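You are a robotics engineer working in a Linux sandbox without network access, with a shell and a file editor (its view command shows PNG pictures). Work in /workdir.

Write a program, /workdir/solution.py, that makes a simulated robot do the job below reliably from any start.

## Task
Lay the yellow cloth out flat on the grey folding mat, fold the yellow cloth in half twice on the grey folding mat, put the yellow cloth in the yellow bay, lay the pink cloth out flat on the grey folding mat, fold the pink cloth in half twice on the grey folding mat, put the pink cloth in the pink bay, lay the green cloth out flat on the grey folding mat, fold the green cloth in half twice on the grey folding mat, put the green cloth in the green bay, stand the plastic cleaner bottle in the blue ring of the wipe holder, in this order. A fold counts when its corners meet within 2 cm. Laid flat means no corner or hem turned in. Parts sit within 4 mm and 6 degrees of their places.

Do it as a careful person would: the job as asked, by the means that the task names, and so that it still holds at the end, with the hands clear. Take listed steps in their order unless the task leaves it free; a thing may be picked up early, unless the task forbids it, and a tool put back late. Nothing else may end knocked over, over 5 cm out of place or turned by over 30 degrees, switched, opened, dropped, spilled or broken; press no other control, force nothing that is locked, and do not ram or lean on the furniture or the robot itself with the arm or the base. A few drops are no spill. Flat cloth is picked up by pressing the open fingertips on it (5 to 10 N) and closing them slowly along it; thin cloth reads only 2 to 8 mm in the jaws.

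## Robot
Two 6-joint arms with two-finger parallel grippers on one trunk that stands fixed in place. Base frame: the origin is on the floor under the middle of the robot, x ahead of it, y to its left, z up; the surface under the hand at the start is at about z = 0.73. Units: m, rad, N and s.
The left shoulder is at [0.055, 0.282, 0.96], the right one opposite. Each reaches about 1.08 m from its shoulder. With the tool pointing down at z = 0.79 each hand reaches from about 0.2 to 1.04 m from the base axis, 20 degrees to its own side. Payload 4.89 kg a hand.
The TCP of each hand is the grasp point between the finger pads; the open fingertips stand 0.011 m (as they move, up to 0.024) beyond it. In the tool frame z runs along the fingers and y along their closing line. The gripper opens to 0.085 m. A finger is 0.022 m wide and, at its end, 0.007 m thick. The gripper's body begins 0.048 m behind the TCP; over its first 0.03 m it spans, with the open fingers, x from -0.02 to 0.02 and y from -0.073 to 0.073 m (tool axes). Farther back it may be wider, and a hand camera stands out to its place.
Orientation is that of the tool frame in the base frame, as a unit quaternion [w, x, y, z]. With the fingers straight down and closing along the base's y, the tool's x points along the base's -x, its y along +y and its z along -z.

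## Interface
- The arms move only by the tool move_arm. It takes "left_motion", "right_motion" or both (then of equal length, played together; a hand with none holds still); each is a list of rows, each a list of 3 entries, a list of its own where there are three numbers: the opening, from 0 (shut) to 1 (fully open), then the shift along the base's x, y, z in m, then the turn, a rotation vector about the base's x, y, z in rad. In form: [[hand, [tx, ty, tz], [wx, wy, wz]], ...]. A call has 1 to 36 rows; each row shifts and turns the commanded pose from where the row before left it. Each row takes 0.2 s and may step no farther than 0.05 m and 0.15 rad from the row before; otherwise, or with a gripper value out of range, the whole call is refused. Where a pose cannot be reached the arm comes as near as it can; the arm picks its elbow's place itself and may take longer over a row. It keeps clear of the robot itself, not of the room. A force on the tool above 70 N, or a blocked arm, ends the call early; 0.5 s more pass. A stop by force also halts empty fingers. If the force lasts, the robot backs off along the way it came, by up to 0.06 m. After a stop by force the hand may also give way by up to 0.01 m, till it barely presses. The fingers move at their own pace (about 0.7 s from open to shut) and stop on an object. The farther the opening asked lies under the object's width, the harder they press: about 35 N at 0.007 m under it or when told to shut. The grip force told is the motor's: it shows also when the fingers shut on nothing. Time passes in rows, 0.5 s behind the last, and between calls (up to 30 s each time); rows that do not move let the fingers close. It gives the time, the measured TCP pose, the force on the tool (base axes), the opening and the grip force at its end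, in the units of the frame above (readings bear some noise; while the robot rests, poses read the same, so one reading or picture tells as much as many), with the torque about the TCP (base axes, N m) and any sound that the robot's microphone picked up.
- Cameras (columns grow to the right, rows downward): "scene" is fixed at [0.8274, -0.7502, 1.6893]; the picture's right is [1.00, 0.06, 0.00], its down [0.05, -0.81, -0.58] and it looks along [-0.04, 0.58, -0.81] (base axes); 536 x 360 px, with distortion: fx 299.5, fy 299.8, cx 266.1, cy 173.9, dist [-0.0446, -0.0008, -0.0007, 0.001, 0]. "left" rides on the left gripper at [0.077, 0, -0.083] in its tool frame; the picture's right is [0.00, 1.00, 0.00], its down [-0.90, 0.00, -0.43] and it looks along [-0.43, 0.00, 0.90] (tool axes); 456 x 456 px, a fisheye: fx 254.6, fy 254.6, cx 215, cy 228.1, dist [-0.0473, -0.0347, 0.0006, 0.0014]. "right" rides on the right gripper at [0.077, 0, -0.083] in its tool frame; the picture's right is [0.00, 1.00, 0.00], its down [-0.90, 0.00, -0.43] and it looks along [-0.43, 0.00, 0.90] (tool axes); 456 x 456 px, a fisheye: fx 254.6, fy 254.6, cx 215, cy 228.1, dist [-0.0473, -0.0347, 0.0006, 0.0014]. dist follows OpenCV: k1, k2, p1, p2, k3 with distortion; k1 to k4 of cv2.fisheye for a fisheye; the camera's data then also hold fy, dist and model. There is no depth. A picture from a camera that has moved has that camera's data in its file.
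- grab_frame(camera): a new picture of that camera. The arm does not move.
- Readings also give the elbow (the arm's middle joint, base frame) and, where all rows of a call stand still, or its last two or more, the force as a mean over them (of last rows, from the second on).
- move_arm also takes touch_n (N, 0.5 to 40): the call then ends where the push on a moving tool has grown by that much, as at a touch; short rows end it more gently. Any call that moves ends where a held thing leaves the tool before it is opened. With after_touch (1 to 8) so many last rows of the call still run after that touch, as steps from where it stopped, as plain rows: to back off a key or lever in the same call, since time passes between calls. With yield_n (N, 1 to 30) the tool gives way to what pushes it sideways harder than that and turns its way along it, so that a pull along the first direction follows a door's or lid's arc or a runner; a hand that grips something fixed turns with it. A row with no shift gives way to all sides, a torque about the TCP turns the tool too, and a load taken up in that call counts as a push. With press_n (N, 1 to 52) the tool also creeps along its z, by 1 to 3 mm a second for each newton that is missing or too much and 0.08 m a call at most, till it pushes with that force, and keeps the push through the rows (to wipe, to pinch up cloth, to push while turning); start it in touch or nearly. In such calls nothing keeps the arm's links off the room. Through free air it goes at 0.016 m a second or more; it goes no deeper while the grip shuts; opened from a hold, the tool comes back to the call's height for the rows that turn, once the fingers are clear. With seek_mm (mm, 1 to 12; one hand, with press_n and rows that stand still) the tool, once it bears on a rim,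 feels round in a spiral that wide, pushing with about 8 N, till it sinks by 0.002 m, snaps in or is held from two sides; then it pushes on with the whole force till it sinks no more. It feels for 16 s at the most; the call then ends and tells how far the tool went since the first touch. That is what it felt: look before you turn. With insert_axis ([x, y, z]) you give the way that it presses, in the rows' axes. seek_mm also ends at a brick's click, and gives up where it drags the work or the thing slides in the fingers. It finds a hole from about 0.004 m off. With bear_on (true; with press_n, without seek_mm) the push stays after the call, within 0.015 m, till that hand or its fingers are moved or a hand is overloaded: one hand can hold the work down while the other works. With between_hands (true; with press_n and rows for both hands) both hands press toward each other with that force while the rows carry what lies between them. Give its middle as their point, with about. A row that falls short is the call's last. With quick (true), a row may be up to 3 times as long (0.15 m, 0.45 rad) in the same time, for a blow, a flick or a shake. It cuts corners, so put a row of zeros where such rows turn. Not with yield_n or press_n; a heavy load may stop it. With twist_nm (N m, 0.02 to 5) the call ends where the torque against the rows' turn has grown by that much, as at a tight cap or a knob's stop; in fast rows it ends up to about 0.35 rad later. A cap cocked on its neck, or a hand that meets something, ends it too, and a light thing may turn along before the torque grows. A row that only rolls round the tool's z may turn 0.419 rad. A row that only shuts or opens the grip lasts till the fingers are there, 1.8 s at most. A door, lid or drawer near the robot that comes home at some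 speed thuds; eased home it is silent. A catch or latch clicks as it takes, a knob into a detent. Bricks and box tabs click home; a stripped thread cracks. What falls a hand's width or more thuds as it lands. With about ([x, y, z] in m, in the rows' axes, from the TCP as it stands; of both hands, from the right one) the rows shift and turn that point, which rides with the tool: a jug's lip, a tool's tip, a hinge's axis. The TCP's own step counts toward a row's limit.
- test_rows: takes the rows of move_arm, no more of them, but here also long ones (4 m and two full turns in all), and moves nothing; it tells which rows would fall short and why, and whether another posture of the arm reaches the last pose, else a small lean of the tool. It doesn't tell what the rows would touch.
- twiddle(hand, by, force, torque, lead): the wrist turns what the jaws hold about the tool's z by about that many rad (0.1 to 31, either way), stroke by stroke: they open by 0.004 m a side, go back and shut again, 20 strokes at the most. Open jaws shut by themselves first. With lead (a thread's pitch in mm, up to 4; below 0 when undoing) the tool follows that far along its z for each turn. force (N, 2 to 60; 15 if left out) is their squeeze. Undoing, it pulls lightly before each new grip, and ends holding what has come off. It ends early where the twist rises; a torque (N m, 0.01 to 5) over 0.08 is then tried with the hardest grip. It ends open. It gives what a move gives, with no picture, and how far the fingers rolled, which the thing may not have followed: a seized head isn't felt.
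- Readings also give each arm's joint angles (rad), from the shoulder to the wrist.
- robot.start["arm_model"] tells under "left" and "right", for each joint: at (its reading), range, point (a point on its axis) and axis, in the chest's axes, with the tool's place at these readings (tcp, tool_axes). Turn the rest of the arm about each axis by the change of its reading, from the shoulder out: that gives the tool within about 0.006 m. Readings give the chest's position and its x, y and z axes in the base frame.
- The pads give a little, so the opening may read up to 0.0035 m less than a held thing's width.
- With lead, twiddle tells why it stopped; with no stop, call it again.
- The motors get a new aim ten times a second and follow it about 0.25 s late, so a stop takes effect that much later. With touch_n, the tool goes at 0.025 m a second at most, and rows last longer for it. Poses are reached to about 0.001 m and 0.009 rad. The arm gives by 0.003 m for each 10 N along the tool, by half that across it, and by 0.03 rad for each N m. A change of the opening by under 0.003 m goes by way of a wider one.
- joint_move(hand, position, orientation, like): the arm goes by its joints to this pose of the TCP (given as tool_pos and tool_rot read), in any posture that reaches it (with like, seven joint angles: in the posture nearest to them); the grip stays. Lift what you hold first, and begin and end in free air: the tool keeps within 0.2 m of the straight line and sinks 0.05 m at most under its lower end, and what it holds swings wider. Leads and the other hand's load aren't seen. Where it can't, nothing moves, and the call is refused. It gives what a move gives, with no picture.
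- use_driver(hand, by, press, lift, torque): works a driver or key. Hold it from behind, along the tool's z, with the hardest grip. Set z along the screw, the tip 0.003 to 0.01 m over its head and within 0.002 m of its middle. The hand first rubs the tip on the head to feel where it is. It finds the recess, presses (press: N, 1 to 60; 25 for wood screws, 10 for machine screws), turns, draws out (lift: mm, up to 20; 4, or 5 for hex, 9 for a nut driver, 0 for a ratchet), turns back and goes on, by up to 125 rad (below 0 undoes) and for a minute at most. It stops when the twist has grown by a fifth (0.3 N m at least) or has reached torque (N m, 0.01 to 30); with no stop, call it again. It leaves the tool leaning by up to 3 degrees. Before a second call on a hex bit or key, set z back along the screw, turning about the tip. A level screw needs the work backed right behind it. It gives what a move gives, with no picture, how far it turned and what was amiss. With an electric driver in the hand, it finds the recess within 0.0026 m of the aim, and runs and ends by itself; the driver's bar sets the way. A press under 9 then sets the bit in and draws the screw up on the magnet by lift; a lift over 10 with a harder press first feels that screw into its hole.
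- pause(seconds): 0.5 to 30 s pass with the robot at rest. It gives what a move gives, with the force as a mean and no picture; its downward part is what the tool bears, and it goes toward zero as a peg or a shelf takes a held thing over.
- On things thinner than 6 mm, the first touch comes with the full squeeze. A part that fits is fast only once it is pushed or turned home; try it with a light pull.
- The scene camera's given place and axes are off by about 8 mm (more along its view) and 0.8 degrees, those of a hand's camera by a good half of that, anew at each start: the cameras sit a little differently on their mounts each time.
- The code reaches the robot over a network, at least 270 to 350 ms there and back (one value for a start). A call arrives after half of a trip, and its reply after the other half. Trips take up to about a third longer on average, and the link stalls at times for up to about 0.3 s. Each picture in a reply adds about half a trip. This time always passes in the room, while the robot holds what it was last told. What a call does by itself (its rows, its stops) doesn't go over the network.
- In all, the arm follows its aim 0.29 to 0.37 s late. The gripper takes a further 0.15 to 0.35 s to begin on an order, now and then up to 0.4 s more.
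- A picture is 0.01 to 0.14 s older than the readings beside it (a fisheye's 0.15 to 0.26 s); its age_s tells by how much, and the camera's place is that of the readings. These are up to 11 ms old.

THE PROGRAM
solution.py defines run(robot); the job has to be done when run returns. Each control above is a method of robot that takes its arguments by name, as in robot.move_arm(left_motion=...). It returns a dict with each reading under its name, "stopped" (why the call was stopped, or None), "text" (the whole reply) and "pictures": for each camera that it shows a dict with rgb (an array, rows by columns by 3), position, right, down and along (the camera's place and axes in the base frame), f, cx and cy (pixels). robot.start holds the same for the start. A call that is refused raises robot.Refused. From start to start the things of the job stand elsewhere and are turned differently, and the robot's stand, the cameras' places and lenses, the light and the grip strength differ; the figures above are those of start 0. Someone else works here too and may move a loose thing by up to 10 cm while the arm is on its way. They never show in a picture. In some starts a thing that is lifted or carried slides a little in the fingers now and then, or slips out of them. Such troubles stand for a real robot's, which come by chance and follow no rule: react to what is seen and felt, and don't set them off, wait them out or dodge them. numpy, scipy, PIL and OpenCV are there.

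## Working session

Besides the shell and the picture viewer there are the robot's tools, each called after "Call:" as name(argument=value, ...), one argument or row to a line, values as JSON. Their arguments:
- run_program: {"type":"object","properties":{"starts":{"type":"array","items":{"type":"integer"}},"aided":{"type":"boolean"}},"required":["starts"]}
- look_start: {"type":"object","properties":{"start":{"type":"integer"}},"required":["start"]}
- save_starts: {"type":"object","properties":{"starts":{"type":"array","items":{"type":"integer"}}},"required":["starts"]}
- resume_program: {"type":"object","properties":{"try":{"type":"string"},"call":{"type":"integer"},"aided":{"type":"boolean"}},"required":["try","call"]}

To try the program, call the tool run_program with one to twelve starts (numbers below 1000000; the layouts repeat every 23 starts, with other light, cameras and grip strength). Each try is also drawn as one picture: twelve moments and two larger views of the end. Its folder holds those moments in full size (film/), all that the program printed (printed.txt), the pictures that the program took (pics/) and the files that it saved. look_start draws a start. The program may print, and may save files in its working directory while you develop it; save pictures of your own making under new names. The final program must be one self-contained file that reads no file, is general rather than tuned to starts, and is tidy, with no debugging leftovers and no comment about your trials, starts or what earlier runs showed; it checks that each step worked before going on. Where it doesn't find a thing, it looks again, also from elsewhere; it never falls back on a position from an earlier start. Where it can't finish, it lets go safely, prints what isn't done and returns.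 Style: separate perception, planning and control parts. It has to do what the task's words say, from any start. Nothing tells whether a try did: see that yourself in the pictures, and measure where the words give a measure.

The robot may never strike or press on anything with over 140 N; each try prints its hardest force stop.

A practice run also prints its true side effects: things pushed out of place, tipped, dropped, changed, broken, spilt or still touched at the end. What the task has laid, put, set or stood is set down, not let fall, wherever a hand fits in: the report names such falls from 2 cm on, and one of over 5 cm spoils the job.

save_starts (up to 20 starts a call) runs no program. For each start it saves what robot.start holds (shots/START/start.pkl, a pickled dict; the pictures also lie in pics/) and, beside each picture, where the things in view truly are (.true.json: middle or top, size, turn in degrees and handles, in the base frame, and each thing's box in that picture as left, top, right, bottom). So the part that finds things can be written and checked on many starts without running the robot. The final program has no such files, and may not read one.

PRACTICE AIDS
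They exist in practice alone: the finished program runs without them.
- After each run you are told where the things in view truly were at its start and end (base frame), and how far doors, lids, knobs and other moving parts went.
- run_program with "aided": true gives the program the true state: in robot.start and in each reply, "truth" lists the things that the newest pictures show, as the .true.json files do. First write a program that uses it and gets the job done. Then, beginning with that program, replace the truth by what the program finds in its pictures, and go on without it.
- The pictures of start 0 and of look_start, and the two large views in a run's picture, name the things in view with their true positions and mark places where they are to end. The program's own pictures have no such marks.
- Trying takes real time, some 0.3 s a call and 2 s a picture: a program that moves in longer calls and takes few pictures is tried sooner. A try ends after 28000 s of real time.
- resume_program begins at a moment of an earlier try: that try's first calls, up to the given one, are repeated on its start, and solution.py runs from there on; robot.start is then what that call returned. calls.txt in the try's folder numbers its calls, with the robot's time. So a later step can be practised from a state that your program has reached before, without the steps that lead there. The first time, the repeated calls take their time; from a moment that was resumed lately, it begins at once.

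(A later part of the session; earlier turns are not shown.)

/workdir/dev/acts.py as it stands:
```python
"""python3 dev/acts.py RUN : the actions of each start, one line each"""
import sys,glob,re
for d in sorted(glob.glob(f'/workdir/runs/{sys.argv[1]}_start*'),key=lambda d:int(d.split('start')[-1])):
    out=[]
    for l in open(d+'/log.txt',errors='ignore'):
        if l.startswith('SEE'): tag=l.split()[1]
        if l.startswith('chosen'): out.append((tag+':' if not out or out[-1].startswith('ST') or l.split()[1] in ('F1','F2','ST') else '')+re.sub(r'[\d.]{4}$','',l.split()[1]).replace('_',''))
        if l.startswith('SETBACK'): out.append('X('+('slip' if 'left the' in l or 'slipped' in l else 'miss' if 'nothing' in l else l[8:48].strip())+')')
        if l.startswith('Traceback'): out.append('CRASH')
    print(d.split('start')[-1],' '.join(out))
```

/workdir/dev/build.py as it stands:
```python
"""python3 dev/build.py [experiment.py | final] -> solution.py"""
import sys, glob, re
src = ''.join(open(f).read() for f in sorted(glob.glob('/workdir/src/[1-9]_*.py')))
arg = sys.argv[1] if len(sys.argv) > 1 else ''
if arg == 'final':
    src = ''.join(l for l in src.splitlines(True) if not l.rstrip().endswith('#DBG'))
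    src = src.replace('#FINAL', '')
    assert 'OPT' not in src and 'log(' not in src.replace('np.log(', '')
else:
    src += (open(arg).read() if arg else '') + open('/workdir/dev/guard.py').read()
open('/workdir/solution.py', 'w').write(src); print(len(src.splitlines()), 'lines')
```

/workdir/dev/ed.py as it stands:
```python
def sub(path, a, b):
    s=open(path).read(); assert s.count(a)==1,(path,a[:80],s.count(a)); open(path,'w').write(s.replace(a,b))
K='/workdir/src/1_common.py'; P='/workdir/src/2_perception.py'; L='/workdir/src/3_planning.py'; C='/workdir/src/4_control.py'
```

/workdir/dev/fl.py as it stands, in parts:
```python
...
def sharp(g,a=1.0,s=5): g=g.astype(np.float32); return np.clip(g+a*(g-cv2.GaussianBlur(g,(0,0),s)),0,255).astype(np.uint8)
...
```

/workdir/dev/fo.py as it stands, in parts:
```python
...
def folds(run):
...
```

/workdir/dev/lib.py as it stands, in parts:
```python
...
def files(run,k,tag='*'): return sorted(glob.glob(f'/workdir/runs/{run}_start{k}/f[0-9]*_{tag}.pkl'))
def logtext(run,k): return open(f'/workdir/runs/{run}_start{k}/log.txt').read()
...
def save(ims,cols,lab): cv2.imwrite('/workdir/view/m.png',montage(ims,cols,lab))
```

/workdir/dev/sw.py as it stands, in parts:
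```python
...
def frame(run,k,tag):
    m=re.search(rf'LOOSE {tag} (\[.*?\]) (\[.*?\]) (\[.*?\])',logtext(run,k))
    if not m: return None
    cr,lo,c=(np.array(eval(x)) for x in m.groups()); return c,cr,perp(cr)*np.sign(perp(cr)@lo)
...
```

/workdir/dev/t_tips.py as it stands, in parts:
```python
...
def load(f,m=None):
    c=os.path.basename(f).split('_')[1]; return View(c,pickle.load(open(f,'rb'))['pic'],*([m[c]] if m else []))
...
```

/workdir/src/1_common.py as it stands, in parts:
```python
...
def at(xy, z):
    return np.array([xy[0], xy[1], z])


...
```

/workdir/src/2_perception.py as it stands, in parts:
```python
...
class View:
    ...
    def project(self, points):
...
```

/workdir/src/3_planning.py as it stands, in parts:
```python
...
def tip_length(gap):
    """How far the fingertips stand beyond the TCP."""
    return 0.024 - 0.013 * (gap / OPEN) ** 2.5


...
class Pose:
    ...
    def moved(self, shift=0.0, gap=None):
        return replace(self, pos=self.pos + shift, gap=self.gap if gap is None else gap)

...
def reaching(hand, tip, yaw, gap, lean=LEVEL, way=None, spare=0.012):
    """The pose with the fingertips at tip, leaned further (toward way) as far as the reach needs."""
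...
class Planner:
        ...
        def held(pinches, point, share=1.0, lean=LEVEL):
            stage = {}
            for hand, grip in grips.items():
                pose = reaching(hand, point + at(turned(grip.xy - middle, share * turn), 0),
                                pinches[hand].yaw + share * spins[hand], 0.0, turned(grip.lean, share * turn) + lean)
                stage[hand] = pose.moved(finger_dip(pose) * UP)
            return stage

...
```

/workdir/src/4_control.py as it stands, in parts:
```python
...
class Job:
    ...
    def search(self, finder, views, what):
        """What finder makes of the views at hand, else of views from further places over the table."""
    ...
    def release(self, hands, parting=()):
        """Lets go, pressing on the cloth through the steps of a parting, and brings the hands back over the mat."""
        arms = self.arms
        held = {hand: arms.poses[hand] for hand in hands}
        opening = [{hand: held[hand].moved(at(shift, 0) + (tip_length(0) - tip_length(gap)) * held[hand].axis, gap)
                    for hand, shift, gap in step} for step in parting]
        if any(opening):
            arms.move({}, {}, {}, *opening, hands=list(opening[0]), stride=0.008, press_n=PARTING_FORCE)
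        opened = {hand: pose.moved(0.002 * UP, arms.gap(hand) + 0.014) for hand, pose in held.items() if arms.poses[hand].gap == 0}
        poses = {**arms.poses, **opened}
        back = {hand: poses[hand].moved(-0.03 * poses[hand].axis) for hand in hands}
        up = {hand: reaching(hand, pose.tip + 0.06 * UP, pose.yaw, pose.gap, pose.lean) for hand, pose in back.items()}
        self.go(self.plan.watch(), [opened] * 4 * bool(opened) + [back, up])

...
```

```bash
cd /workdir; cat > /tmp/e3.py <<'E'
exec(open('/workdir/dev/ed.py').read())
sub(C,'''held[hand].moved(at(shift, 0) + (tip_length(0) - tip_length(gap)) * held[hand].axis, gap)
                    for hand''','''reaching(hand, held[hand].tip + at(shift, 0), held[hand].yaw, gap, held[hand].lean, spare=0.003)
                    for hand''')
E
python3 /tmp/e3.py; python3 dev/build.py dev/x21.py; (timeout 250 python3 dev/mock.py 3 | grep -v NEAR | tail -20); grep -E "chosen|SETBACK|MODE" /tmp/mock/log.txt | cut -c1-60 | grep -A2 -B1 FO; rm -rf src_021; cp -r src src_021
```

```text
1990 lines
t 590 {'pink': np.int64(7), 'green': np.int64(7), 'yellow': np.int64(7)} [ 1.048 -0.154  0.73 ]
MODE {'lag': 0.007, 'drag': 0.01, 'force': 9.0}
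chosen FO {'left': ([0.72, 0.045], -2.12), 'right': ([0.667,
MODE {'lag': 0.007, 'drag': 0.01, 'force': 9.0}
chosen ST {'right': ([0.861, -0.157], 0.24)}
--
MODE {'lag': 0.007, 'drag': 0, 'force': 5.0}
chosen FO {'left': ([0.72, 0.045], -2.12), 'right': ([0.667,
MODE {'lag': 0.007, 'drag': 0, 'force': 5.0}
chosen ST {'right': ([0.861, -0.157], 0.24)}
--
MODE {'lag': 0.007, 'drag': 0.01, 'force': 5.0}
chosen FO {'left': ([0.72, 0.045], -2.12), 'right': ([0.667,
MODE {'lag': 0.007, 'drag': 0.01, 'force': 5.0}
chosen ST {'right': ([0.861, -0.157], 0.24)}
```

Call:
run_program(
  starts=[119,120,121,122,123,124,125,126,127,128,129,130],
)

```text
start 119: the program ran to its end; ended at 843 s after 316 calls; force stops 0; side effects: none; picture: runs/021_start119/film.png
truly, at the start (base frame, m): yellow cloth middle [0.764, 0.237, 0.749]; grey folding mat top [0.795, -0.055, 0.733], turned -90.0 degrees; yellow bay top [0.903, -0.335, 0.735], turned -90.0 degrees; pink cloth middle [0.953, 0.199, 0.751]; pink bay top [0.725, -0.335, 0.735], turned -90.0 degrees; green cloth middle [0.814, 0.395, 0.746]; green bay top [0.725, -0.513, 0.735], turned -90.0 degrees; plastic cleaner bottle middle [1.073, -0.264, 0.804], turned 43.0 degrees
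truly, at the end (base frame, m): yellow cloth middle [0.764, 0.237, 0.749]; grey folding mat top [0.795, -0.055, 0.733], turned -90.0 degrees; yellow bay top [0.903, -0.335, 0.735], turned -90.0 degrees; pink cloth middle [0.714, -0.337, 0.742]; pink bay top [0.725, -0.335, 0.735], turned -90.0 degrees; green cloth middle [0.814, 0.395, 0.746]; green bay top [0.725, -0.513, 0.735], turned -90.0 degrees; plastic cleaner bottle middle [1.073, -0.264, 0.804], turned 43.0 degrees; sample cup middle [0.88, 0.65, 1.13], turned 180.0 degrees; sample cup middle [0.97, 0.64, 1.13], turned 180.0 degrees; sample cup middle [1.06, 0.65, 1.13], turned 180.0 degrees
time cap

start 120: the program ran to its end; ended at 608 s after 234 calls; force stops 0; side effects: none; picture: runs/021_start120/film.png
truly, at the start (base frame, m): yellow cloth middle [0.764, 0.237, 0.749]; grey folding mat top [0.795, -0.055, 0.733], turned -90.0 degrees; yellow bay top [0.903, -0.335, 0.735], turned -90.0 degrees; pink cloth middle [0.93, 0.23, 0.752]; pink bay top [0.725, -0.335, 0.735], turned -90.0 degrees; green cloth middle [0.814, 0.395, 0.746]; green bay top [0.725, -0.513, 0.735], turned -90.0 degrees; plastic cleaner bottle middle [1.033, -0.081, 0.804], turned -171.0 degrees; sample cup middle [0.88, 0.65, 1.13], turned 180.0 degrees
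truly, at the end (base frame, m): yellow cloth middle [0.764, 0.236, 0.748]; grey folding mat top [0.795, -0.055, 0.733], turned -90.0 degrees; yellow bay top [0.903, -0.335, 0.735], turned -90.0 degrees; pink cloth middle [0.93, 0.23, 0.752]; pink bay top [0.725, -0.335, 0.735], turned -90.0 degrees; green cloth middle [0.735, -0.062, 0.742]; green bay top [0.725, -0.513, 0.735], turned -90.0 degrees; plastic cleaner bottle middle [1.033, -0.081, 0.804], turned -171.0 degrees
time cap

start 121: the program ran to its end; ended at 721 s after 273 calls; force stops 0; side effects: none; picture: runs/021_start121/film.png
truly, at the start (base frame, m): yellow cloth middle [0.764, 0.237, 0.749]; grey folding mat top [0.795, -0.055, 0.733], turned -90.0 degrees; yellow bay top [0.903, -0.335, 0.735], turned -90.0 degrees; pink cloth middle [0.958, 0.182, 0.748]; pink bay top [0.725, -0.335, 0.735], turned -90.0 degrees; green cloth middle [0.814, 0.395, 0.746]; green bay top [0.725, -0.513, 0.735], turned -90.0 degrees; plastic cleaner bottle middle [1.066, -0.302, 0.804], turned -122.0 degrees
truly, at the end (base frame, m): yellow cloth middle [0.764, 0.237, 0.749]; grey folding mat top [0.795, -0.055, 0.733], turned -90.0 degrees; yellow bay top [0.903, -0.335, 0.735], turned -90.0 degrees; pink cloth middle [0.78, -0.057, 0.735]; pink bay top [0.725, -0.335, 0.735], turned -90.0 degrees; green cloth middle [0.814, 0.395, 0.746]; green bay top [0.725, -0.513, 0.735], turned -90.0 degrees; plastic cleaner bottle middle [1.066, -0.302, 0.804], turned -122.0 degrees
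time cap

start 122: the program ran to its end; ended at 617 s after 227 calls; force stops 0; side effects: none; picture: runs/021_start122/film.png
truly, at the start (base frame, m): yellow cloth middle [0.764, 0.237, 0.749]; grey folding mat top [0.795, -0.055, 0.733], turned -90.0 degrees; yellow bay top [0.903, -0.335, 0.735], turned -90.0 degrees; pink cloth middle [0.997, 0.22, 0.746]; pink bay top [0.725, -0.335, 0.735], turned -90.0 degrees; green cloth middle [0.814, 0.395, 0.746]; green bay top [0.725, -0.513, 0.735], turned -90.0 degrees; plastic cleaner bottle middle [1.047, -0.223, 0.804], turned -159.0 degrees; sample cup middle [0.88, 0.65, 1.13], turned 180.0 degrees; sample cup middle [0.97, 0.64, 1.13], turned 180.0 degrees
truly, at the end (base frame, m): yellow cloth middle [0.764, 0.237, 0.749]; grey folding mat top [0.795, -0.055, 0.733], turned -90.0 degrees; yellow bay top [0.903, -0.335, 0.735], turned -90.0 degrees; pink cloth middle [0.72, -0.002, 0.747]; pink bay top [0.725, -0.335, 0.735], turned -90.0 degrees; green cloth middle [0.814, 0.395, 0.746]; green bay top [0.725, -0.513, 0.735], turned -90.0 degrees; plastic cleaner bottle middle [1.047, -0.223, 0.804], turned -159.0 degrees
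time cap

start 123: the program ran to its end; ended at 648 s after 245 calls; force stops 0; side effects: none; picture: runs/021_start123/film.png
truly, at the start (base frame, m): yellow cloth middle [0.764, 0.237, 0.749]; grey folding mat top [0.795, -0.055, 0.733], turned -90.0 degrees; yellow bay top [0.903, -0.335, 0.735], turned -90.0 degrees; pink cloth middle [0.963, 0.195, 0.75]; pink bay top [0.725, -0.335, 0.735], turned -90.0 degrees; green cloth middle [0.814, 0.395, 0.746]; green bay top [0.725, -0.513, 0.735], turned -90.0 degrees; plastic cleaner bottle middle [1.075, -0.225, 0.804], turned 47.0 degrees; sample cup middle [0.88, 0.65, 1.13], turned 180.0 degrees
truly, at the end (base frame, m): yellow cloth middle [0.726, -0.043, 0.74]; grey folding mat top [0.795, -0.055, 0.733], turned -90.0 degrees; yellow bay top [0.903, -0.335, 0.735], turned -90.0 degrees; pink cloth middle [0.963, 0.195, 0.75]; pink bay top [0.725, -0.335, 0.735], turned -90.0 degrees; green cloth middle [0.814, 0.395, 0.746]; green bay top [0.725, -0.513, 0.735], turned -90.0 degrees; plastic cleaner bottle middle [1.075, -0.225, 0.804], turned 47.0 degrees
time cap

start 124: the program ran to its end; ended at 593 s after 226 calls; force stops 0; side effects: none; picture: runs/021_start124/film.png
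truly, at the start (base frame, m): yellow cloth middle [0.764, 0.237, 0.749]; grey folding mat top [0.795, -0.055, 0.733], turned -90.0 degrees; yellow bay top [0.903, -0.335, 0.735], turned -90.0 degrees; pink cloth middle [0.961, 0.199, 0.75]; pink bay top [0.725, -0.335, 0.735], turned -90.0 degrees; green cloth middle [0.814, 0.395, 0.746]; green bay top [0.725, -0.513, 0.735], turned -90.0 degrees; plastic cleaner bottle middle [1.048, -0.27, 0.804], turned -96.0 degrees
truly, at the end (base frame, m): yellow cloth middle [0.796, -0.1, 0.741]; grey folding mat top [0.795, -0.055, 0.733], turned -90.0 degrees; yellow bay top [0.903, -0.335, 0.735], turned -90.0 degrees; pink cloth middle [0.961, 0.199, 0.75]; pink bay top [0.725, -0.335, 0.735], turned -90.0 degrees; green cloth middle [0.814, 0.395, 0.746]; green bay top [0.725, -0.513, 0.735], turned -90.0 degrees; plastic cleaner bottle middle [1.048, -0.27, 0.804], turned -96.0 degrees
time cap

start 125: the program ran to its end; ended at 751 s after 297 calls; force stops 0; side effects: none; picture: runs/021_start125/film.png
truly, at the start (base frame, m): yellow cloth middle [0.764, 0.237, 0.749]; grey folding mat top [0.795, -0.055, 0.733], turned -90.0 degrees; yellow bay top [0.903, -0.335, 0.735], turned -90.0 degrees; pink cloth middle [0.945, 0.173, 0.745]; pink bay top [0.725, -0.335, 0.735], turned -90.0 degrees; green cloth middle [0.814, 0.395, 0.746]; green bay top [0.725, -0.513, 0.735], turned -90.0 degrees; plastic cleaner bottle middle [1.031, -0.02, 0.804], turned 36.0 degrees
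truly, at the end (base frame, m): yellow cloth middle [0.894, -0.335, 0.743]; grey folding mat top [0.795, -0.055, 0.733], turned -90.0 degrees; yellow bay top [0.903, -0.335, 0.735], turned -90.0 degrees; pink cloth middle [0.77, -0.022, 0.741]; pink bay top [0.725, -0.335, 0.735], turned -90.0 degrees; green cloth middle [0.814, 0.395, 0.746]; green bay top [0.725, -0.513, 0.735], turned -90.0 degrees; plastic cleaner bottle middle [1.031, -0.02, 0.804], turned 36.0 degrees
time cap

start 126: the program ran to its end; ended at 627 s after 243 calls; force stops 0; side effects: none; picture: runs/021_start126/film.png
truly, at the start (base frame, m): yellow cloth middle [0.764, 0.237, 0.749]; grey folding mat top [0.795, -0.055, 0.733], turned -90.0 degrees; yellow bay top [0.903, -0.335, 0.735], turned -90.0 degrees; pink cloth middle [0.969, 0.185, 0.751]; pink bay top [0.725, -0.335, 0.735], turned -90.0 degrees; green cloth middle [0.814, 0.395, 0.746]; green bay top [0.725, -0.513, 0.735], turned -90.0 degrees; plastic cleaner bottle middle [1.068, -0.187, 0.804], turned -11.0 degrees; sample cup middle [0.88, 0.65, 1.13], turned 180.0 degrees
truly, at the end (base frame, m): yellow cloth middle [0.748, -0.017, 0.741]; grey folding mat top [0.795, -0.055, 0.733], turned -90.0 degrees; yellow bay top [0.903, -0.335, 0.735], turned -90.0 degrees; pink cloth middle [0.969, 0.185, 0.751]; pink bay top [0.725, -0.335, 0.735], turned -90.0 degrees; green cloth middle [0.814, 0.395, 0.746]; green bay top [0.725, -0.513, 0.735], turned -90.0 degrees; plastic cleaner bottle middle [1.068, -0.187, 0.804], turned -11.0 degrees
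time cap

start 127: the program ran to its end; ended at 580 s after 209 calls; force stops 0; side effects: none; picture: runs/021_start127/film.png
truly, at the start (base frame, m): yellow cloth middle [0.764, 0.237, 0.749]; grey folding mat top [0.795, -0.055, 0.733], turned -90.0 degrees; yellow bay top [0.903, -0.335, 0.735], turned -90.0 degrees; pink cloth middle [0.929, 0.192, 0.747]; pink bay top [0.725, -0.335, 0.735], turned -90.0 degrees; green cloth middle [0.814, 0.395, 0.746]; green bay top [0.725, -0.513, 0.735], turned -90.0 degrees; plastic cleaner bottle middle [1.094, -0.24, 0.804], turned 31.0 degrees; sample cup middle [0.88, 0.65, 1.13], turned 180.0 degrees
truly, at the end (base frame, m): yellow cloth middle [0.763, 0.235, 0.747]; grey folding mat top [0.795, -0.055, 0.733], turned -90.0 degrees; yellow bay top [0.903, -0.335, 0.735], turned -90.0 degrees; pink cloth middle [0.787, -0.06, 0.739]; pink bay top [0.725, -0.335, 0.735], turned -90.0 degrees; green cloth middle [0.814, 0.395, 0.746]; green bay top [0.725, -0.513, 0.735], turned -90.0 degrees; plastic cleaner bottle middle [1.094, -0.24, 0.804], turned 31.0 degrees
time cap

start 128: the program ran to its end; ended at 823 s after 321 calls; force stops 0; side effects: none; picture: runs/021_start128/film.png
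truly, at the start (base frame, m): yellow cloth middle [0.764, 0.237, 0.749]; grey folding mat top [0.795, -0.055, 0.733], turned -90.0 degrees; yellow bay top [0.903, -0.335, 0.735], turned -90.0 degrees; pink cloth middle [0.954, 0.206, 0.748]; pink bay top [0.725, -0.335, 0.735], turned -90.0 degrees; green cloth middle [0.814, 0.395, 0.746]; green bay top [0.725, -0.513, 0.735], turned -90.0 degrees; plastic cleaner bottle middle [1.056, -0.204, 0.804], turned -110.0 degrees
truly, at the end (base frame, m): yellow cloth middle [0.764, 0.237, 0.749]; grey folding mat top [0.795, -0.055, 0.733], turned -90.0 degrees; yellow bay top [0.903, -0.335, 0.735], turned -90.0 degrees; pink cloth middle [0.724, -0.337, 0.74]; pink bay top [0.725, -0.335, 0.735], turned -90.0 degrees; green cloth middle [0.814, 0.395, 0.746]; green bay top [0.725, -0.513, 0.735], turned -90.0 degrees; plastic cleaner bottle middle [1.056, -0.204, 0.804], turned -110.0 degrees
time cap

start 129: the program ran to its end; ended at 699 s after 254 calls; force stops 0; side effects: none; picture: runs/021_start129/film.png
truly, at the start (base frame, m): yellow cloth middle [0.764, 0.237, 0.749]; grey folding mat top [0.795, -0.055, 0.733], turned -90.0 degrees; yellow bay top [0.903, -0.335, 0.735], turned -90.0 degrees; pink cloth middle [0.952, 0.2, 0.752]; pink bay top [0.725, -0.335, 0.735], turned -90.0 degrees; green cloth middle [0.814, 0.395, 0.746]; green bay top [0.725, -0.513, 0.735], turned -90.0 degrees; plastic cleaner bottle middle [1.057, -0.088, 0.804], turned -114.0 degrees; sample cup middle [0.88, 0.65, 1.13], turned 180.0 degrees; sample cup middle [0.97, 0.64, 1.13], turned 180.0 degrees
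truly, at the end (base frame, m): yellow cloth middle [0.764, 0.234, 0.748]; grey folding mat top [0.795, -0.055, 0.733], turned -90.0 degrees; yellow bay top [0.903, -0.335, 0.735], turned -90.0 degrees; pink cloth middle [0.86, -0.109, 0.739]; pink bay top [0.725, -0.335, 0.735], turned -90.0 degrees; green cloth middle [0.814, 0.395, 0.746]; green bay top [0.725, -0.513, 0.735], turned -90.0 degrees; plastic cleaner bottle middle [1.057, -0.088, 0.804], turned -114.0 degrees; sample cup middle [0.88, 0.65, 1.13], turned 180.0 degrees
time cap

start 130: the program ran to its end; ended at 657 s after 249 calls; force stops 0; side effects: none; picture: runs/021_start130/film.png
truly, at the start (base frame, m): yellow cloth middle [0.726, 0.2, 0.743]; grey folding mat top [0.795, -0.055, 0.733], turned -90.0 degrees; yellow bay top [0.903, -0.335, 0.735], turned -90.0 degrees; pink cloth middle [0.964, 0.201, 0.75]; pink bay top [0.725, -0.335, 0.735], turned -90.0 degrees; green cloth middle [0.814, 0.395, 0.746]; green bay top [0.725, -0.513, 0.735], turned -90.0 degrees; plastic cleaner bottle middle [1.064, -0.291, 0.804], turned 104.0 degrees
truly, at the end (base frame, m): yellow cloth middle [0.726, 0.2, 0.743]; grey folding mat top [0.795, -0.055, 0.733], turned -90.0 degrees; yellow bay top [0.903, -0.335, 0.735], turned -90.0 degrees; pink cloth middle [0.964, 0.201, 0.75]; pink bay top [0.725, -0.335, 0.735], turned -90.0 degrees; green cloth middle [0.791, -0.064, 0.737]; green bay top [0.725, -0.513, 0.735], turned -90.0 degrees; plastic cleaner bottle middle [1.064, -0.291, 0.804], turned 104.0 degrees
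time cap
```

```bash
cd /workdir; python3 dev/acts.py 021; for d in runs/021_start*; do echo == $d; grep -E "^(chosen (FO|EV|ST|F1)|ENDS|QUART|SMOOTH|INBAY|STOWED|SETBACK|FOLDS [012])" $d/log.txt | cut -c1-110 | sed 's/{.*//' | tr '\n' '|' | cut -c1-1500; echo; done
```

```text
119 p0:T S P2D TOW p4:F1 FO T T T S P1 P2D TOW RUB13 P2V TOW p16:F1 FO T K P1 P2V TOW RUB11 p24:F1 FO EV8 EV12 p28:ST
120 g0:T T S K P1 P2V TOW g7:F1 FO EV23 EV14 T S P1 P2V TOW g16:F1 FO EV24 EV13 T S
121 p0:T S P2 P2D TOW p5:F1 FO EV23 EV18 T K P2 P2D TOW p14:F1 FO EV29 EV15 T S P1 S P1 P1 P2V TOW
122 p0:T S P1 P1 X(the fingers did not get hold of the clot) P2D TOW p6:F1 FO T T K P1 P1 RUB12 RUB21 P2D TOW P2V TOW p19:F1 FO EV30 T
123 y0:T S P1 P1 P2D TOW y6:F1 FO EV28 T S S P1 P1 P2D TOW RUB13 P2V TOW y19:F1 FO T X(slip) T S
124 y0:T T T S P2D TOW RUB12 y7:F1 P1 S P2V TOW y12:F1 P2 P2V TOW y16:F1 FO EV12 EV9 T S K
125 y0:T S P2V TOW y4:F1 FO EV21 EV14 y8:ST T S S P1 P1 P2V T S S P1 RUB29 P2D TOW p22:F1 FO EV14 EV9 T
126 y0:T T T P2 RUB29 RUB30 P2V TOW y8:F1 FO EV20 EV15 T S P1 P2D TOW RUB10 P1 P2D TOW y21:F1 FO EV40 T
127 p0:T S K K K S K X(slip) S K P1 P1 P2D TOW p13:F1 P2 P1 P2D TOW RUB11 p19:F1 FO X(slip)
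128 p0:T K S K T S P2V TOW RUB14 RUB12 p10:F1 FO EV39 EV23 T S P1 P1 P1 P2D TOW P2V TOW p23:F1 FO EV35 EV17 p27:ST X(the fingers did not get hold of the clot) p28:ST
129 p0:T S K K P1 P2D TOW RUB11 p8:F1 FO EV33 EV12 T K P0 X(slip) P1 P2 P2D TOW RUB16 P2V TOW RUB11 p23:F1 FO EV40
130 g0:T T P1 S P2D TOW P2V TOW g8:F1 FO EV22 EV13 T P2 P1 P1 P1 P2V TOW RUB17 RUB11 P2V TOW P2V TOW RUB11 RUB11 g27:F1
== runs/021_start119
FOLDS 0|chosen F1 |FOLDS 1|chosen FO |QUART -0.0079 0.0078 [0.0011, 0.0081, 0.0034, 0.0023] 0.9341 0.0922|SMOOTH 0.0455|FOLDS 0|chosen F1 |FOLDS 1|chosen FO |QUART -0.0135 0.0079 [0.0021, 0.004, 0.0007, 0.003] 0.8824 0.0349|FOLDS 0|chosen F1 |FOLDS 1|chosen FO |QUART -0.0038 0.0069 [0.0031, 0.0054, 0.0019, 0.0033] 0.9523 0.0902|SMOOTH 0.0|ENDS [0.0, 1.7, -6.3]|FOLDS 2|chosen EV8 |QUART 0.001 0.007 [0.0057, 0.0052, 0.0027, 0.0031] 0.9718 0.0905|SMOOTH 0.0|ENDS [0.0, 8.2, -3.8]|FOLDS 2|chosen EV12 |QUART 0.0025 0.007 [0.0051, 0.0045, 0.0075, 0.0025] 0.99 0.0947|SMOOTH 0.0|ENDS [0.0, 11.0, 6.9]|FOLDS 2|chosen ST |STOWED 0.9396 0.0|SMOOTH 0.0|INBAY True True|

== runs/021_start120
FOLDS 0|chosen F1 |FOLDS 1|chosen FO |QUART -0.0026 0.0133 [0.0008, 0.0075, 0.0081, 0.0017] 0.976 0.1022|SMOOTH 0.0|ENDS [-7.6, -7.6, -30.2]|FOLDS 2|chosen EV23 |QUART 0.0079 0.0122 [0.0016, 0.0065, 0.0161, 0.0044] 1.0462 0.0969|SMOOTH 0.0|ENDS [0.0, 8.7, -5.5]|FOLDS 2|chosen EV14 |QUART 0.0146 0.0121 [0.0015, 0.0048, 0.0142, 0.0045] 1.0881 0.0924|SMOOTH 0.0|ENDS [0.0, 20.0, 5.9]|FOLDS 2|FOLDS 0|chosen F1 |FOLDS 1|chosen FO |QUART -0.0026 0.0059 [0.0038, 0.0066, 0.0042, 0.0012] 0.944 0.0607|SMOOTH 0.0|ENDS [0.0, 2.8, -21.2]|FOLDS 2|chosen EV24 |QUART 0.0101 0.0091 [0.0051, 0.0065, 0.0045, 0.0018] 1.0314 0.0684|SMOOTH 0.0|ENDS [0.0, 22.3, 9.4]|FOLDS 2|chosen EV13 |QUART 0.0155 0.0095 [0.0049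, 0.0064, 0.0034, 0.0014] 1.0334 0.0794|SMOOTH 0.0|ENDS [0.0, 30.7, 22.9]|FOLDS 2|

== runs/021_start121
FOLDS 0|chosen F1 |FOLDS 1|chosen FO |QUART 0.0075 0.0056 [0.0017, 0.0088, 0.0062, 0.0007] 1.0215 0.1005|SMOOTH 0.0|ENDS [0.0, 4.1, -18.7]|FOLDS 2|chosen EV23 |QUART 0.015 0.006 [0.0029, 0.0083, 0.0095, 0.0007] 1.0775 0.1194|SMOOTH 0.0|ENDS [0.0, 25.4, 7.0]|FOLDS 2|chosen EV18 |QUART 0.0147 0.0071 [0.002, 0.0047, 0.0078, 0.0025] 1.1066 0.0577|SMOOTH 0.0|ENDS [0.0, 34.0, 23.4]|FOLDS 2|FOLDS 0|chosen F1 |FOLDS 1|chosen FO |QUART 0.0043 0.01 [0.0001, 0.0079, 0.0116, 0.0017] 1.0328 0.089|SMOOTH 0.0|ENDS [-1.2, -1.2, -30.1]|FOLDS 2|chosen EV29 |QUART 0.0086 0.0065 [0.0001, 0.0049, 0.0089, 0.0028] 1.0644 0.0584|SMOOTH 0.0|ENDS [0.0, 16.2, 1.3]|FOLDS 2|chosen EV15 |QUART 0.0144 0.0055 [0.0021, 0.0047, 0.0053, 0.0038] 1.092 0.0705|SMOOTH 0.0|ENDS [0.0, 26.9, 14.9]|FOLDS 2|

== runs/021_start122
SETBACK the fingers did not get hold of the cloth|FOLDS 0|chosen F1 |FOLDS 1|chosen FO |QUART 0.0075 0.0029 [0.001, 0.0092, 0.0093, 0.0026] 1.012 0.083|SMOOTH 0.0492|FOLDS 0|chosen F1 |FOLDS 1|chosen FO |QUART 0.0009 0.0061 [0.0013, 0.004, 0.0006, 0.0023] 0.9301 0.049|SMOOTH 0.006|ENDS [0.0, 2.6, -27.4]|FOLDS 2|chosen EV30 |QUART 0.0181 0.0128 [0.01, 0.0021, 0.0029, 0.0026] 1.0454 0.1294|

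== runs/021_start123
FOLDS 0|chosen F1 |FOLDS 1|chosen FO |QUART 0.0116 0.0083 [0.0039, 0.0049, 0.0042, 0.0032] 1.0519 0.0339|SMOOTH 0.0|ENDS [0.0, 16.4, -11.8]|FOLDS 2|chosen EV28 |FOLDS 0|chosen F1 |FOLDS 1|chosen FO |QUART 0.0179 0.0011 [0.0042, 0.0167, 0.0174, 0.0036] 1.0275 0.1641|SETBACK the cloth slipped out|

== runs/021_start124
FOLDS 0|chosen F1 |FOLDS 0|chosen F1 |FOLDS 0|chosen F1 |FOLDS 1|chosen FO |QUART 0.0065 0.0126 [0.0061, 0.0065, 0.0185, 0.002] 1.0516 0.125|SMOOTH 0.0|ENDS [0.0, 7.6, -4.3]|FOLDS 2|chosen EV12 |QUART 0.0117 0.0123 [0.0061, 0.01, 0.0176, 0.0036] 1.0762 0.1206|SMOOTH 0.0|ENDS [0.0, 18.0, 9.3]|FOLDS 2|chosen EV9 |QUART 0.0114 0.0117 [0.0061, 0.0045, 0.018, 0.0041] 1.069 0.1089|SMOOTH 0.0|ENDS [0.0, 24.4, 20.0]|FOLDS 2|

== runs/021_start125
FOLDS 0|chosen F1 |FOLDS 1|chosen FO |QUART 0.0063 0.0075 [0.0015, 0.0073, 0.0126, 0.0027] 1.0385 0.0787|SMOOTH 0.0|ENDS [0.0, 2.4, -18.4]|FOLDS 2|chosen EV21 |QUART 0.009 0.0075 [0.0032, 0.0058, 0.0093, 0.0031] 1.0564 0.0753|SMOOTH 0.0|ENDS [0.0, 13.9, -0.1]|FOLDS 2|chosen EV14 |QUART 0.0083 0.0083 [0.0019, 0.0067, 0.011, 0.0023] 1.0579 0.0773|SMOOTH 0.0|ENDS [0.0, 18.0, 10.0]|FOLDS 2|chosen ST |STOWED 0.9584 0.0|SMOOTH 0.0|INBAY True True|FOLDS 0|chosen F1 |FOLDS 1|chosen FO |QUART 0.0135 0.0033 [0.0017, 0.0102, 0.0107, 0.0022] 1.0144 0.0844|SMOOTH 0.0|ENDS [0.0, 16.6, 2.2]|FOLDS 2|chosen EV14 |QUART 0.0157 0.0043 [0.0017, 0.0075, 0.0098, 0.0019] 1.0433 0.0495|SMOOTH 0.0|ENDS [0.0, 21.1, 12.2]|FOLDS 2|chosen EV9 |QUART 0.0155 0.004 [0.0017, 0.0073, 0.002, 0.002] 1.0334 0.1107|SMOOTH 0.0|ENDS [0.0, 25.5, 21.5]|FOLDS 2|

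== runs/021_start126
FOLDS 0|chosen F1 |FOLDS 1|chosen FO |QUART 0.0049 0.0105 [0.0002, 0.0043, 0.0134, 0.0025] 1.0311 0.0831|SMOOTH 0.0|ENDS [0.0, 3.9, -16.2]|FOLDS 2|chosen EV20 |QUART 0.0138 0.0118 [0.0037, 0.0039, 0.0207, 0.0031] 1.0821 0.1424|SMOOTH 0.0|ENDS [0.0, 21.5, 7.0]|FOLDS 2|chosen EV15 |QUART 0.0191 0.0107 [0.0055, 0.0055, 0.005, 0.0086] 1.1372 0.0912|FOLDS 0|chosen F1 |FOLDS 1|chosen FO |QUART -0.0022 0.01 [0.0049, 0.0041, 0.0019, 0.0028] 0.9445 0.0611|SMOOTH 0.0118|ENDS [0.0, 4.2, -35.5]|FOLDS 2|chosen EV40 |QUART 0.0173 0.005 [0.0031, 0.0035, 0.0071, 0.0041] 1.0666 0.0485|

== runs/021_start127
SETBACK stopped in row 1 (left hand): the held thing left the tool; the commanded pose is now the measured one|FOLDS 0|chosen F1 |FOLDS 0|chosen F1 |FOLDS 1|chosen FO |SETBACK the cloth slipped out|

== runs/021_start128
FOLDS 0|chosen F1 |FOLDS 1|chosen FO |QUART 0.0055 -0.0001 [0.003, 0.0115, 0.0013, 0.0043] 0.9454 0.1381|SMOOTH 0.0357|ENDS [0.0, 10.8, -28.2]|FOLDS 2|chosen EV39 |QUART 0.0128 0.0055 [0.0034, 0.0063, 0.0041, 0.003] 0.9987 0.1248|SMOOTH 0.0|ENDS [0.0, 26.7, 3.2]|FOLDS 2|chosen EV23 |QUART 0.013 0.0059 [0.0042, 0.0059, 0.0052, 0.0059] 0.993 0.1015|SMOOTH 0.0|ENDS [0.0, 37.4, 20.9]|FOLDS 2|FOLDS 0|chosen F1 |FOLDS 1|chosen FO |QUART 0.0026 0.0066 [0.0023, 0.0079, 0.002, 0.0018] 0.9816 0.1681|SMOOTH 0.0116|ENDS [0.0, 4.0, -30.7]|FOLDS 2|chosen EV35 |QUART 0.005 0.0065 [0.0012, 0.0075, 0.0068, 0.0019] 1.0034 0.1392|SMOOTH 0.0|ENDS [0.0, 12.3, -4.7]|FOLDS 2|chosen EV17 |QUART 0.0022 0.008 [0.0008, 0.0054, 0.0108, 0.0022] 1.0124 0.0825|SMOOTH 0.0|ENDS [0.0, 15.6, 2.6]|FOLDS 2|chosen ST |SETBACK the fingers did not get hold of the cloth|QUART 0.0056 0.0026 [0.0015, 0.0086, 0.0057, 0.0024] 0.9893 0.0266|SMOOTH 0.0|ENDS [0.0, 10.2, 7.3]|FOLDS 2|chosen ST |STOWED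 1.0021 0.0|SMOOTH 0.0|INBAY True True|

== runs/021_start129
FOLDS 0|chosen F1 |FOLDS 1|chosen FO |QUART 0.0025 0.0046 [0.0009, 0.0203, 0.0, 0.0025] 0.9468 0.2333|SMOOTH 0.0037|ENDS [0.0, 0.1, -33.0]|FOLDS 2|chosen EV33 |QUART 0.0117 0.0073 [0.0054, 0.0071, 0.0104, 0.0037] 1.0553 0.0587|SMOOTH 0.0|ENDS [0.0, 25.7, 13.9]|FOLDS 2|chosen EV12 |QUART 0.0142 0.0085 [0.006, 0.0048, 0.0106, 0.0041] 1.0624 0.0711|SMOOTH 0.0|ENDS [0.0, 32.8, 22.8]|FOLDS 2|SETBACK the cloth slipped out|FOLDS 0|chosen F1 |FOLDS 1|chosen FO |QUART 0.0038 0.0064 [0.0027, 0.012, 0.0049, 0.0025] 0.9573 0.0629|SMOOTH 0.0357|ENDS [0.0, 0.8, -39.6]|FOLDS 2|chosen EV40 |QUART 0.0194 0.0028 [0.0076, 0.013, 0.0062, 0.0087] 1.0501 0.0719|

== runs/021_start130
FOLDS 0|chosen F1 |FOLDS 1|chosen FO |QUART 0.001 0.013 [0.0008, 0.0067, 0.0096, 0.0007] 0.9873 0.0933|SMOOTH 0.0044|ENDS [-0.7, -0.7, -23.0]|FOLDS 2|chosen EV22 |QUART 0.0075 0.0146 [0.0025, 0.0187, 0.0045, 0.001] 1.0103 0.1431|SMOOTH 0.0|ENDS [0.0, 12.4, -0.5]|FOLDS 2|chosen EV13 |QUART 0.0124 0.0169 [0.0034, 0.0205, 0.0014, 0.0014] 1.0504 0.1654|FOLDS 0|chosen F1 |
```

```bash
cd /workdir; cat dev/sw.py | head -60; cat dev/lib.py
```

```text
"""python3 dev/sw.py RUN HOLD lo hi [S]: one row per practice stow: before, own-camera stages, after, corner view"""
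exec(open('/workdir/dev/lib.py').read())
def sharp(g,a=1.5,s=5): g=g.astype(np.float32); return np.clip(g+a*(g-cv2.GaussianBlur(g,(0,0),s)),0,255).astype(np.uint8)
def starts(run): return sorted(int(d.split('start')[1]) for d in glob.glob(f'/workdir/runs/{run}_start*'))
def frame(run,k,tag):
    m=re.search(rf'LOOSE {tag} (\[.*?\]) (\[.*?\]) (\[.*?\])',logtext(run,k))
    if not m: return None
    cr,lo,c=(np.array(eval(x)) for x in m.groups()); return c,cr,perp(cr)*np.sign(perp(cr)@lo)
def canon(run,k,tag,kind,S,half=0.095,off=(0,0)):
    F=files(run,k,'*_'+kind+('bay' if 'x' in tag else 'mat')+tag); fr=frame(run,k,tag)
    if not F or fr is None: return np.zeros((S,S,3),np.uint8)
    c,cr,side=fr; c=c-off[0]*cr+off[1]*side
    v=load(F[0]); u=np.linspace(-half,half,S); xy=c-u[:,None,None]*cr-u[None,:,None]*side
    return sharp(cv2.remap(v.rgb,v.project(np.dstack([xy,np.full((S,S),0.74)])).astype(np.float32),None,cv2.INTER_CUBIC)[...,::-1])
def own(run,k,name,S,box=(95,120,335,360)):
    F=files(run,k,name if name[:4] in ('left','righ') else '*_'+name)
    if not F: return np.zeros((S,S,3),np.uint8)
    im=load(F[0]).rgb[box[1]:box[3],box[0]:box[2],::-1]
    return sharp(cv2.resize(im,(S,S),interpolation=cv2.INTER_CUBIC),1.0)
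def stows(run):
    for k in starts(run):
        T=logtext(run,k)
        for m in re.finditer(r'PRACTICE (\S+) (\{.*\})',T):
            tag=m.group(1); rest=T[m.end():]; rest=rest[:re.search('INBAY|SETBACK|$',rest).start()]
            base,n=tag.split('x'); prev=base if n=='1' else '%sx%d'%(base,int(n)-1)
            yield dict(k=k,tag=tag,prev=prev,gaps=[round(1000*float(g),1) for g in re.findall(r"PINCH \{'right': (\S+)\}",rest)],sweep='SWEEP' in rest,text=rest,**eval(m.group(2)))
if __name__=='__main__':
    run,hold,lo,hi=sys.argv[1],sys.argv[2],int(sys.argv[3]),int(sys.argv[4]); S=int(sys.argv[5]) if len(sys.argv)>5 else 240; ims=[];lab=[]
    for r in [r for r in stows(run) if r['hold']==hold][lo:hi]:
        k,tag=r['k'],r['tag']
        ims+=[canon(run,k,r['prev'],'l',S)]+[own(run,k,n+tag,S,(45,110,385,450)) for n in 'abcde']+[canon(run,k,tag,'l',S),canon(run,k,tag,'k',S,0.045,(0.045,0.045))]
        lab+=['%s %s'%(k,tag),'b%s g%s'%(r['bite'],r['gaps']),'','t%s'%r['tilt'],'','','','']
    save(ims,8,lab)
import sys,glob,os,re
sys.path.insert(0,'/workdir/dev'); from montage import montage
os.chdir('/tmp')
exec(''.join(open(f).read() for f in sorted(glob.glob('/workdir/src/[1-3]_*.py'))))
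def log(*a): pass
MAT=Square(np.array([0.795,-0.055]),0,0.33,0.733); HOLD=[Square(np.array(c),0,0.166,0.735) for c in ([0.903,-0.335],[0.725,-0.335],[0.725,-0.513])]
def load(f):
    d=pickle.load(open(f,'rb')); return View(os.path.basename(f).split('_')[1],d['pic'],d['mount'])
def files(run,k,tag='*'): return sorted(glob.glob(f'/workdir/runs/{run}_start{k}/f[0-9]*_{tag}.pkl'))
def logtext(run,k): return open(f'/workdir/runs/{run}_start{k}/log.txt').read()
def ortho(v,D,z=0.734): return np.ascontiguousarray(D.warp(v,z).astype(np.uint8)[...,::-1])
def save(ims,cols,lab): cv2.imwrite('/workdir/view/m.png',montage(ims,cols,lab))
```

```bash
cd /workdir; cat > dev/ev.py <<'E'
"""python3 dev/ev.py RUN lo hi S kind: per fold-over: before, after FO, after each EV, all in the frame of the target corner"""
import sys; A2=sys.argv; sys.argv=['x']
exec(open('/workdir/dev/fo.py').read().split("if __name__=='__main__':\n    run=ARG")[0])
def fixed(run,k,tag,name,S,corner,end,hem,half,z=0.74):
    F=[f for f in files(run,k,'*_'+name+tag) if 'scene' not in f]
    if not F: return np.zeros((S,S,3),np.uint8)
    c=corner-(half-0.04)*end-(half-0.02)*hem
    v=load(F[-1]); u=np.linspace(-half,half,S); xy=c+u[:,None,None]*end-u[None,:,None]*hem
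    im=sharp(cv2.remap(v.rgb,v.project(np.dstack([xy,np.full((S,S),z)])).astype(np.float32),None,cv2.INTER_CUBIC)[...,::-1]).copy()
    px=lambda p:(int(round(S/2-(p-c)@hem/half*S/2)),int(round(S/2+(p-c)@end/half*S/2)))
    for d in (-0.02,0,0.02): cv2.line(im,px(corner+d*end+0.02*hem),px(corner+d*end+0.01*hem),(0,0,255) if d==0 else (255,255,255),1)
    cv2.line(im,px(corner+0.03*end),px(corner+0.04*end),(0,0,255),1)
    return im
def info(run,r):
    k=r['k']; T=logtext(run,k); m=re.search(rf"CORNER {r['nxt']} (\[.*?\])",T)
    if not m: return None
    cc,cr,side=frame(run,k,r['nxt']); return np.array(eval(m.group(1))),-cr,side
if __name__=='__main__':
    run=A2[1]; lo,hi,S=map(int,A2[2:5]); kind=A2[5]; ims=[];lab=[]
    for i,r in list(enumerate(folds(run)))[lo:hi]:
        I=info(run,r)
        if I is None: continue
        k=r['k']; n=int(r['nxt'][1:]); T=logtext(run,k)
        for j in range(3):
            tag=r['nxt'][0]+str(n+j); ims.append(fixed(run,k,tag,kind+'mat',S,*I,0.09 if kind=='l' else 0.05))
            lab.append('%d %s %s d%s f%s %s'%(i,k,tag,r['mode'].get('drag'),r['mode'].get('force'),r['pinch'][-1]) if j==0 else tag)
    save(ims,6,lab)
E
python3 dev/ev.py 021 0 12 300 l
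```

```text
(no output)
```

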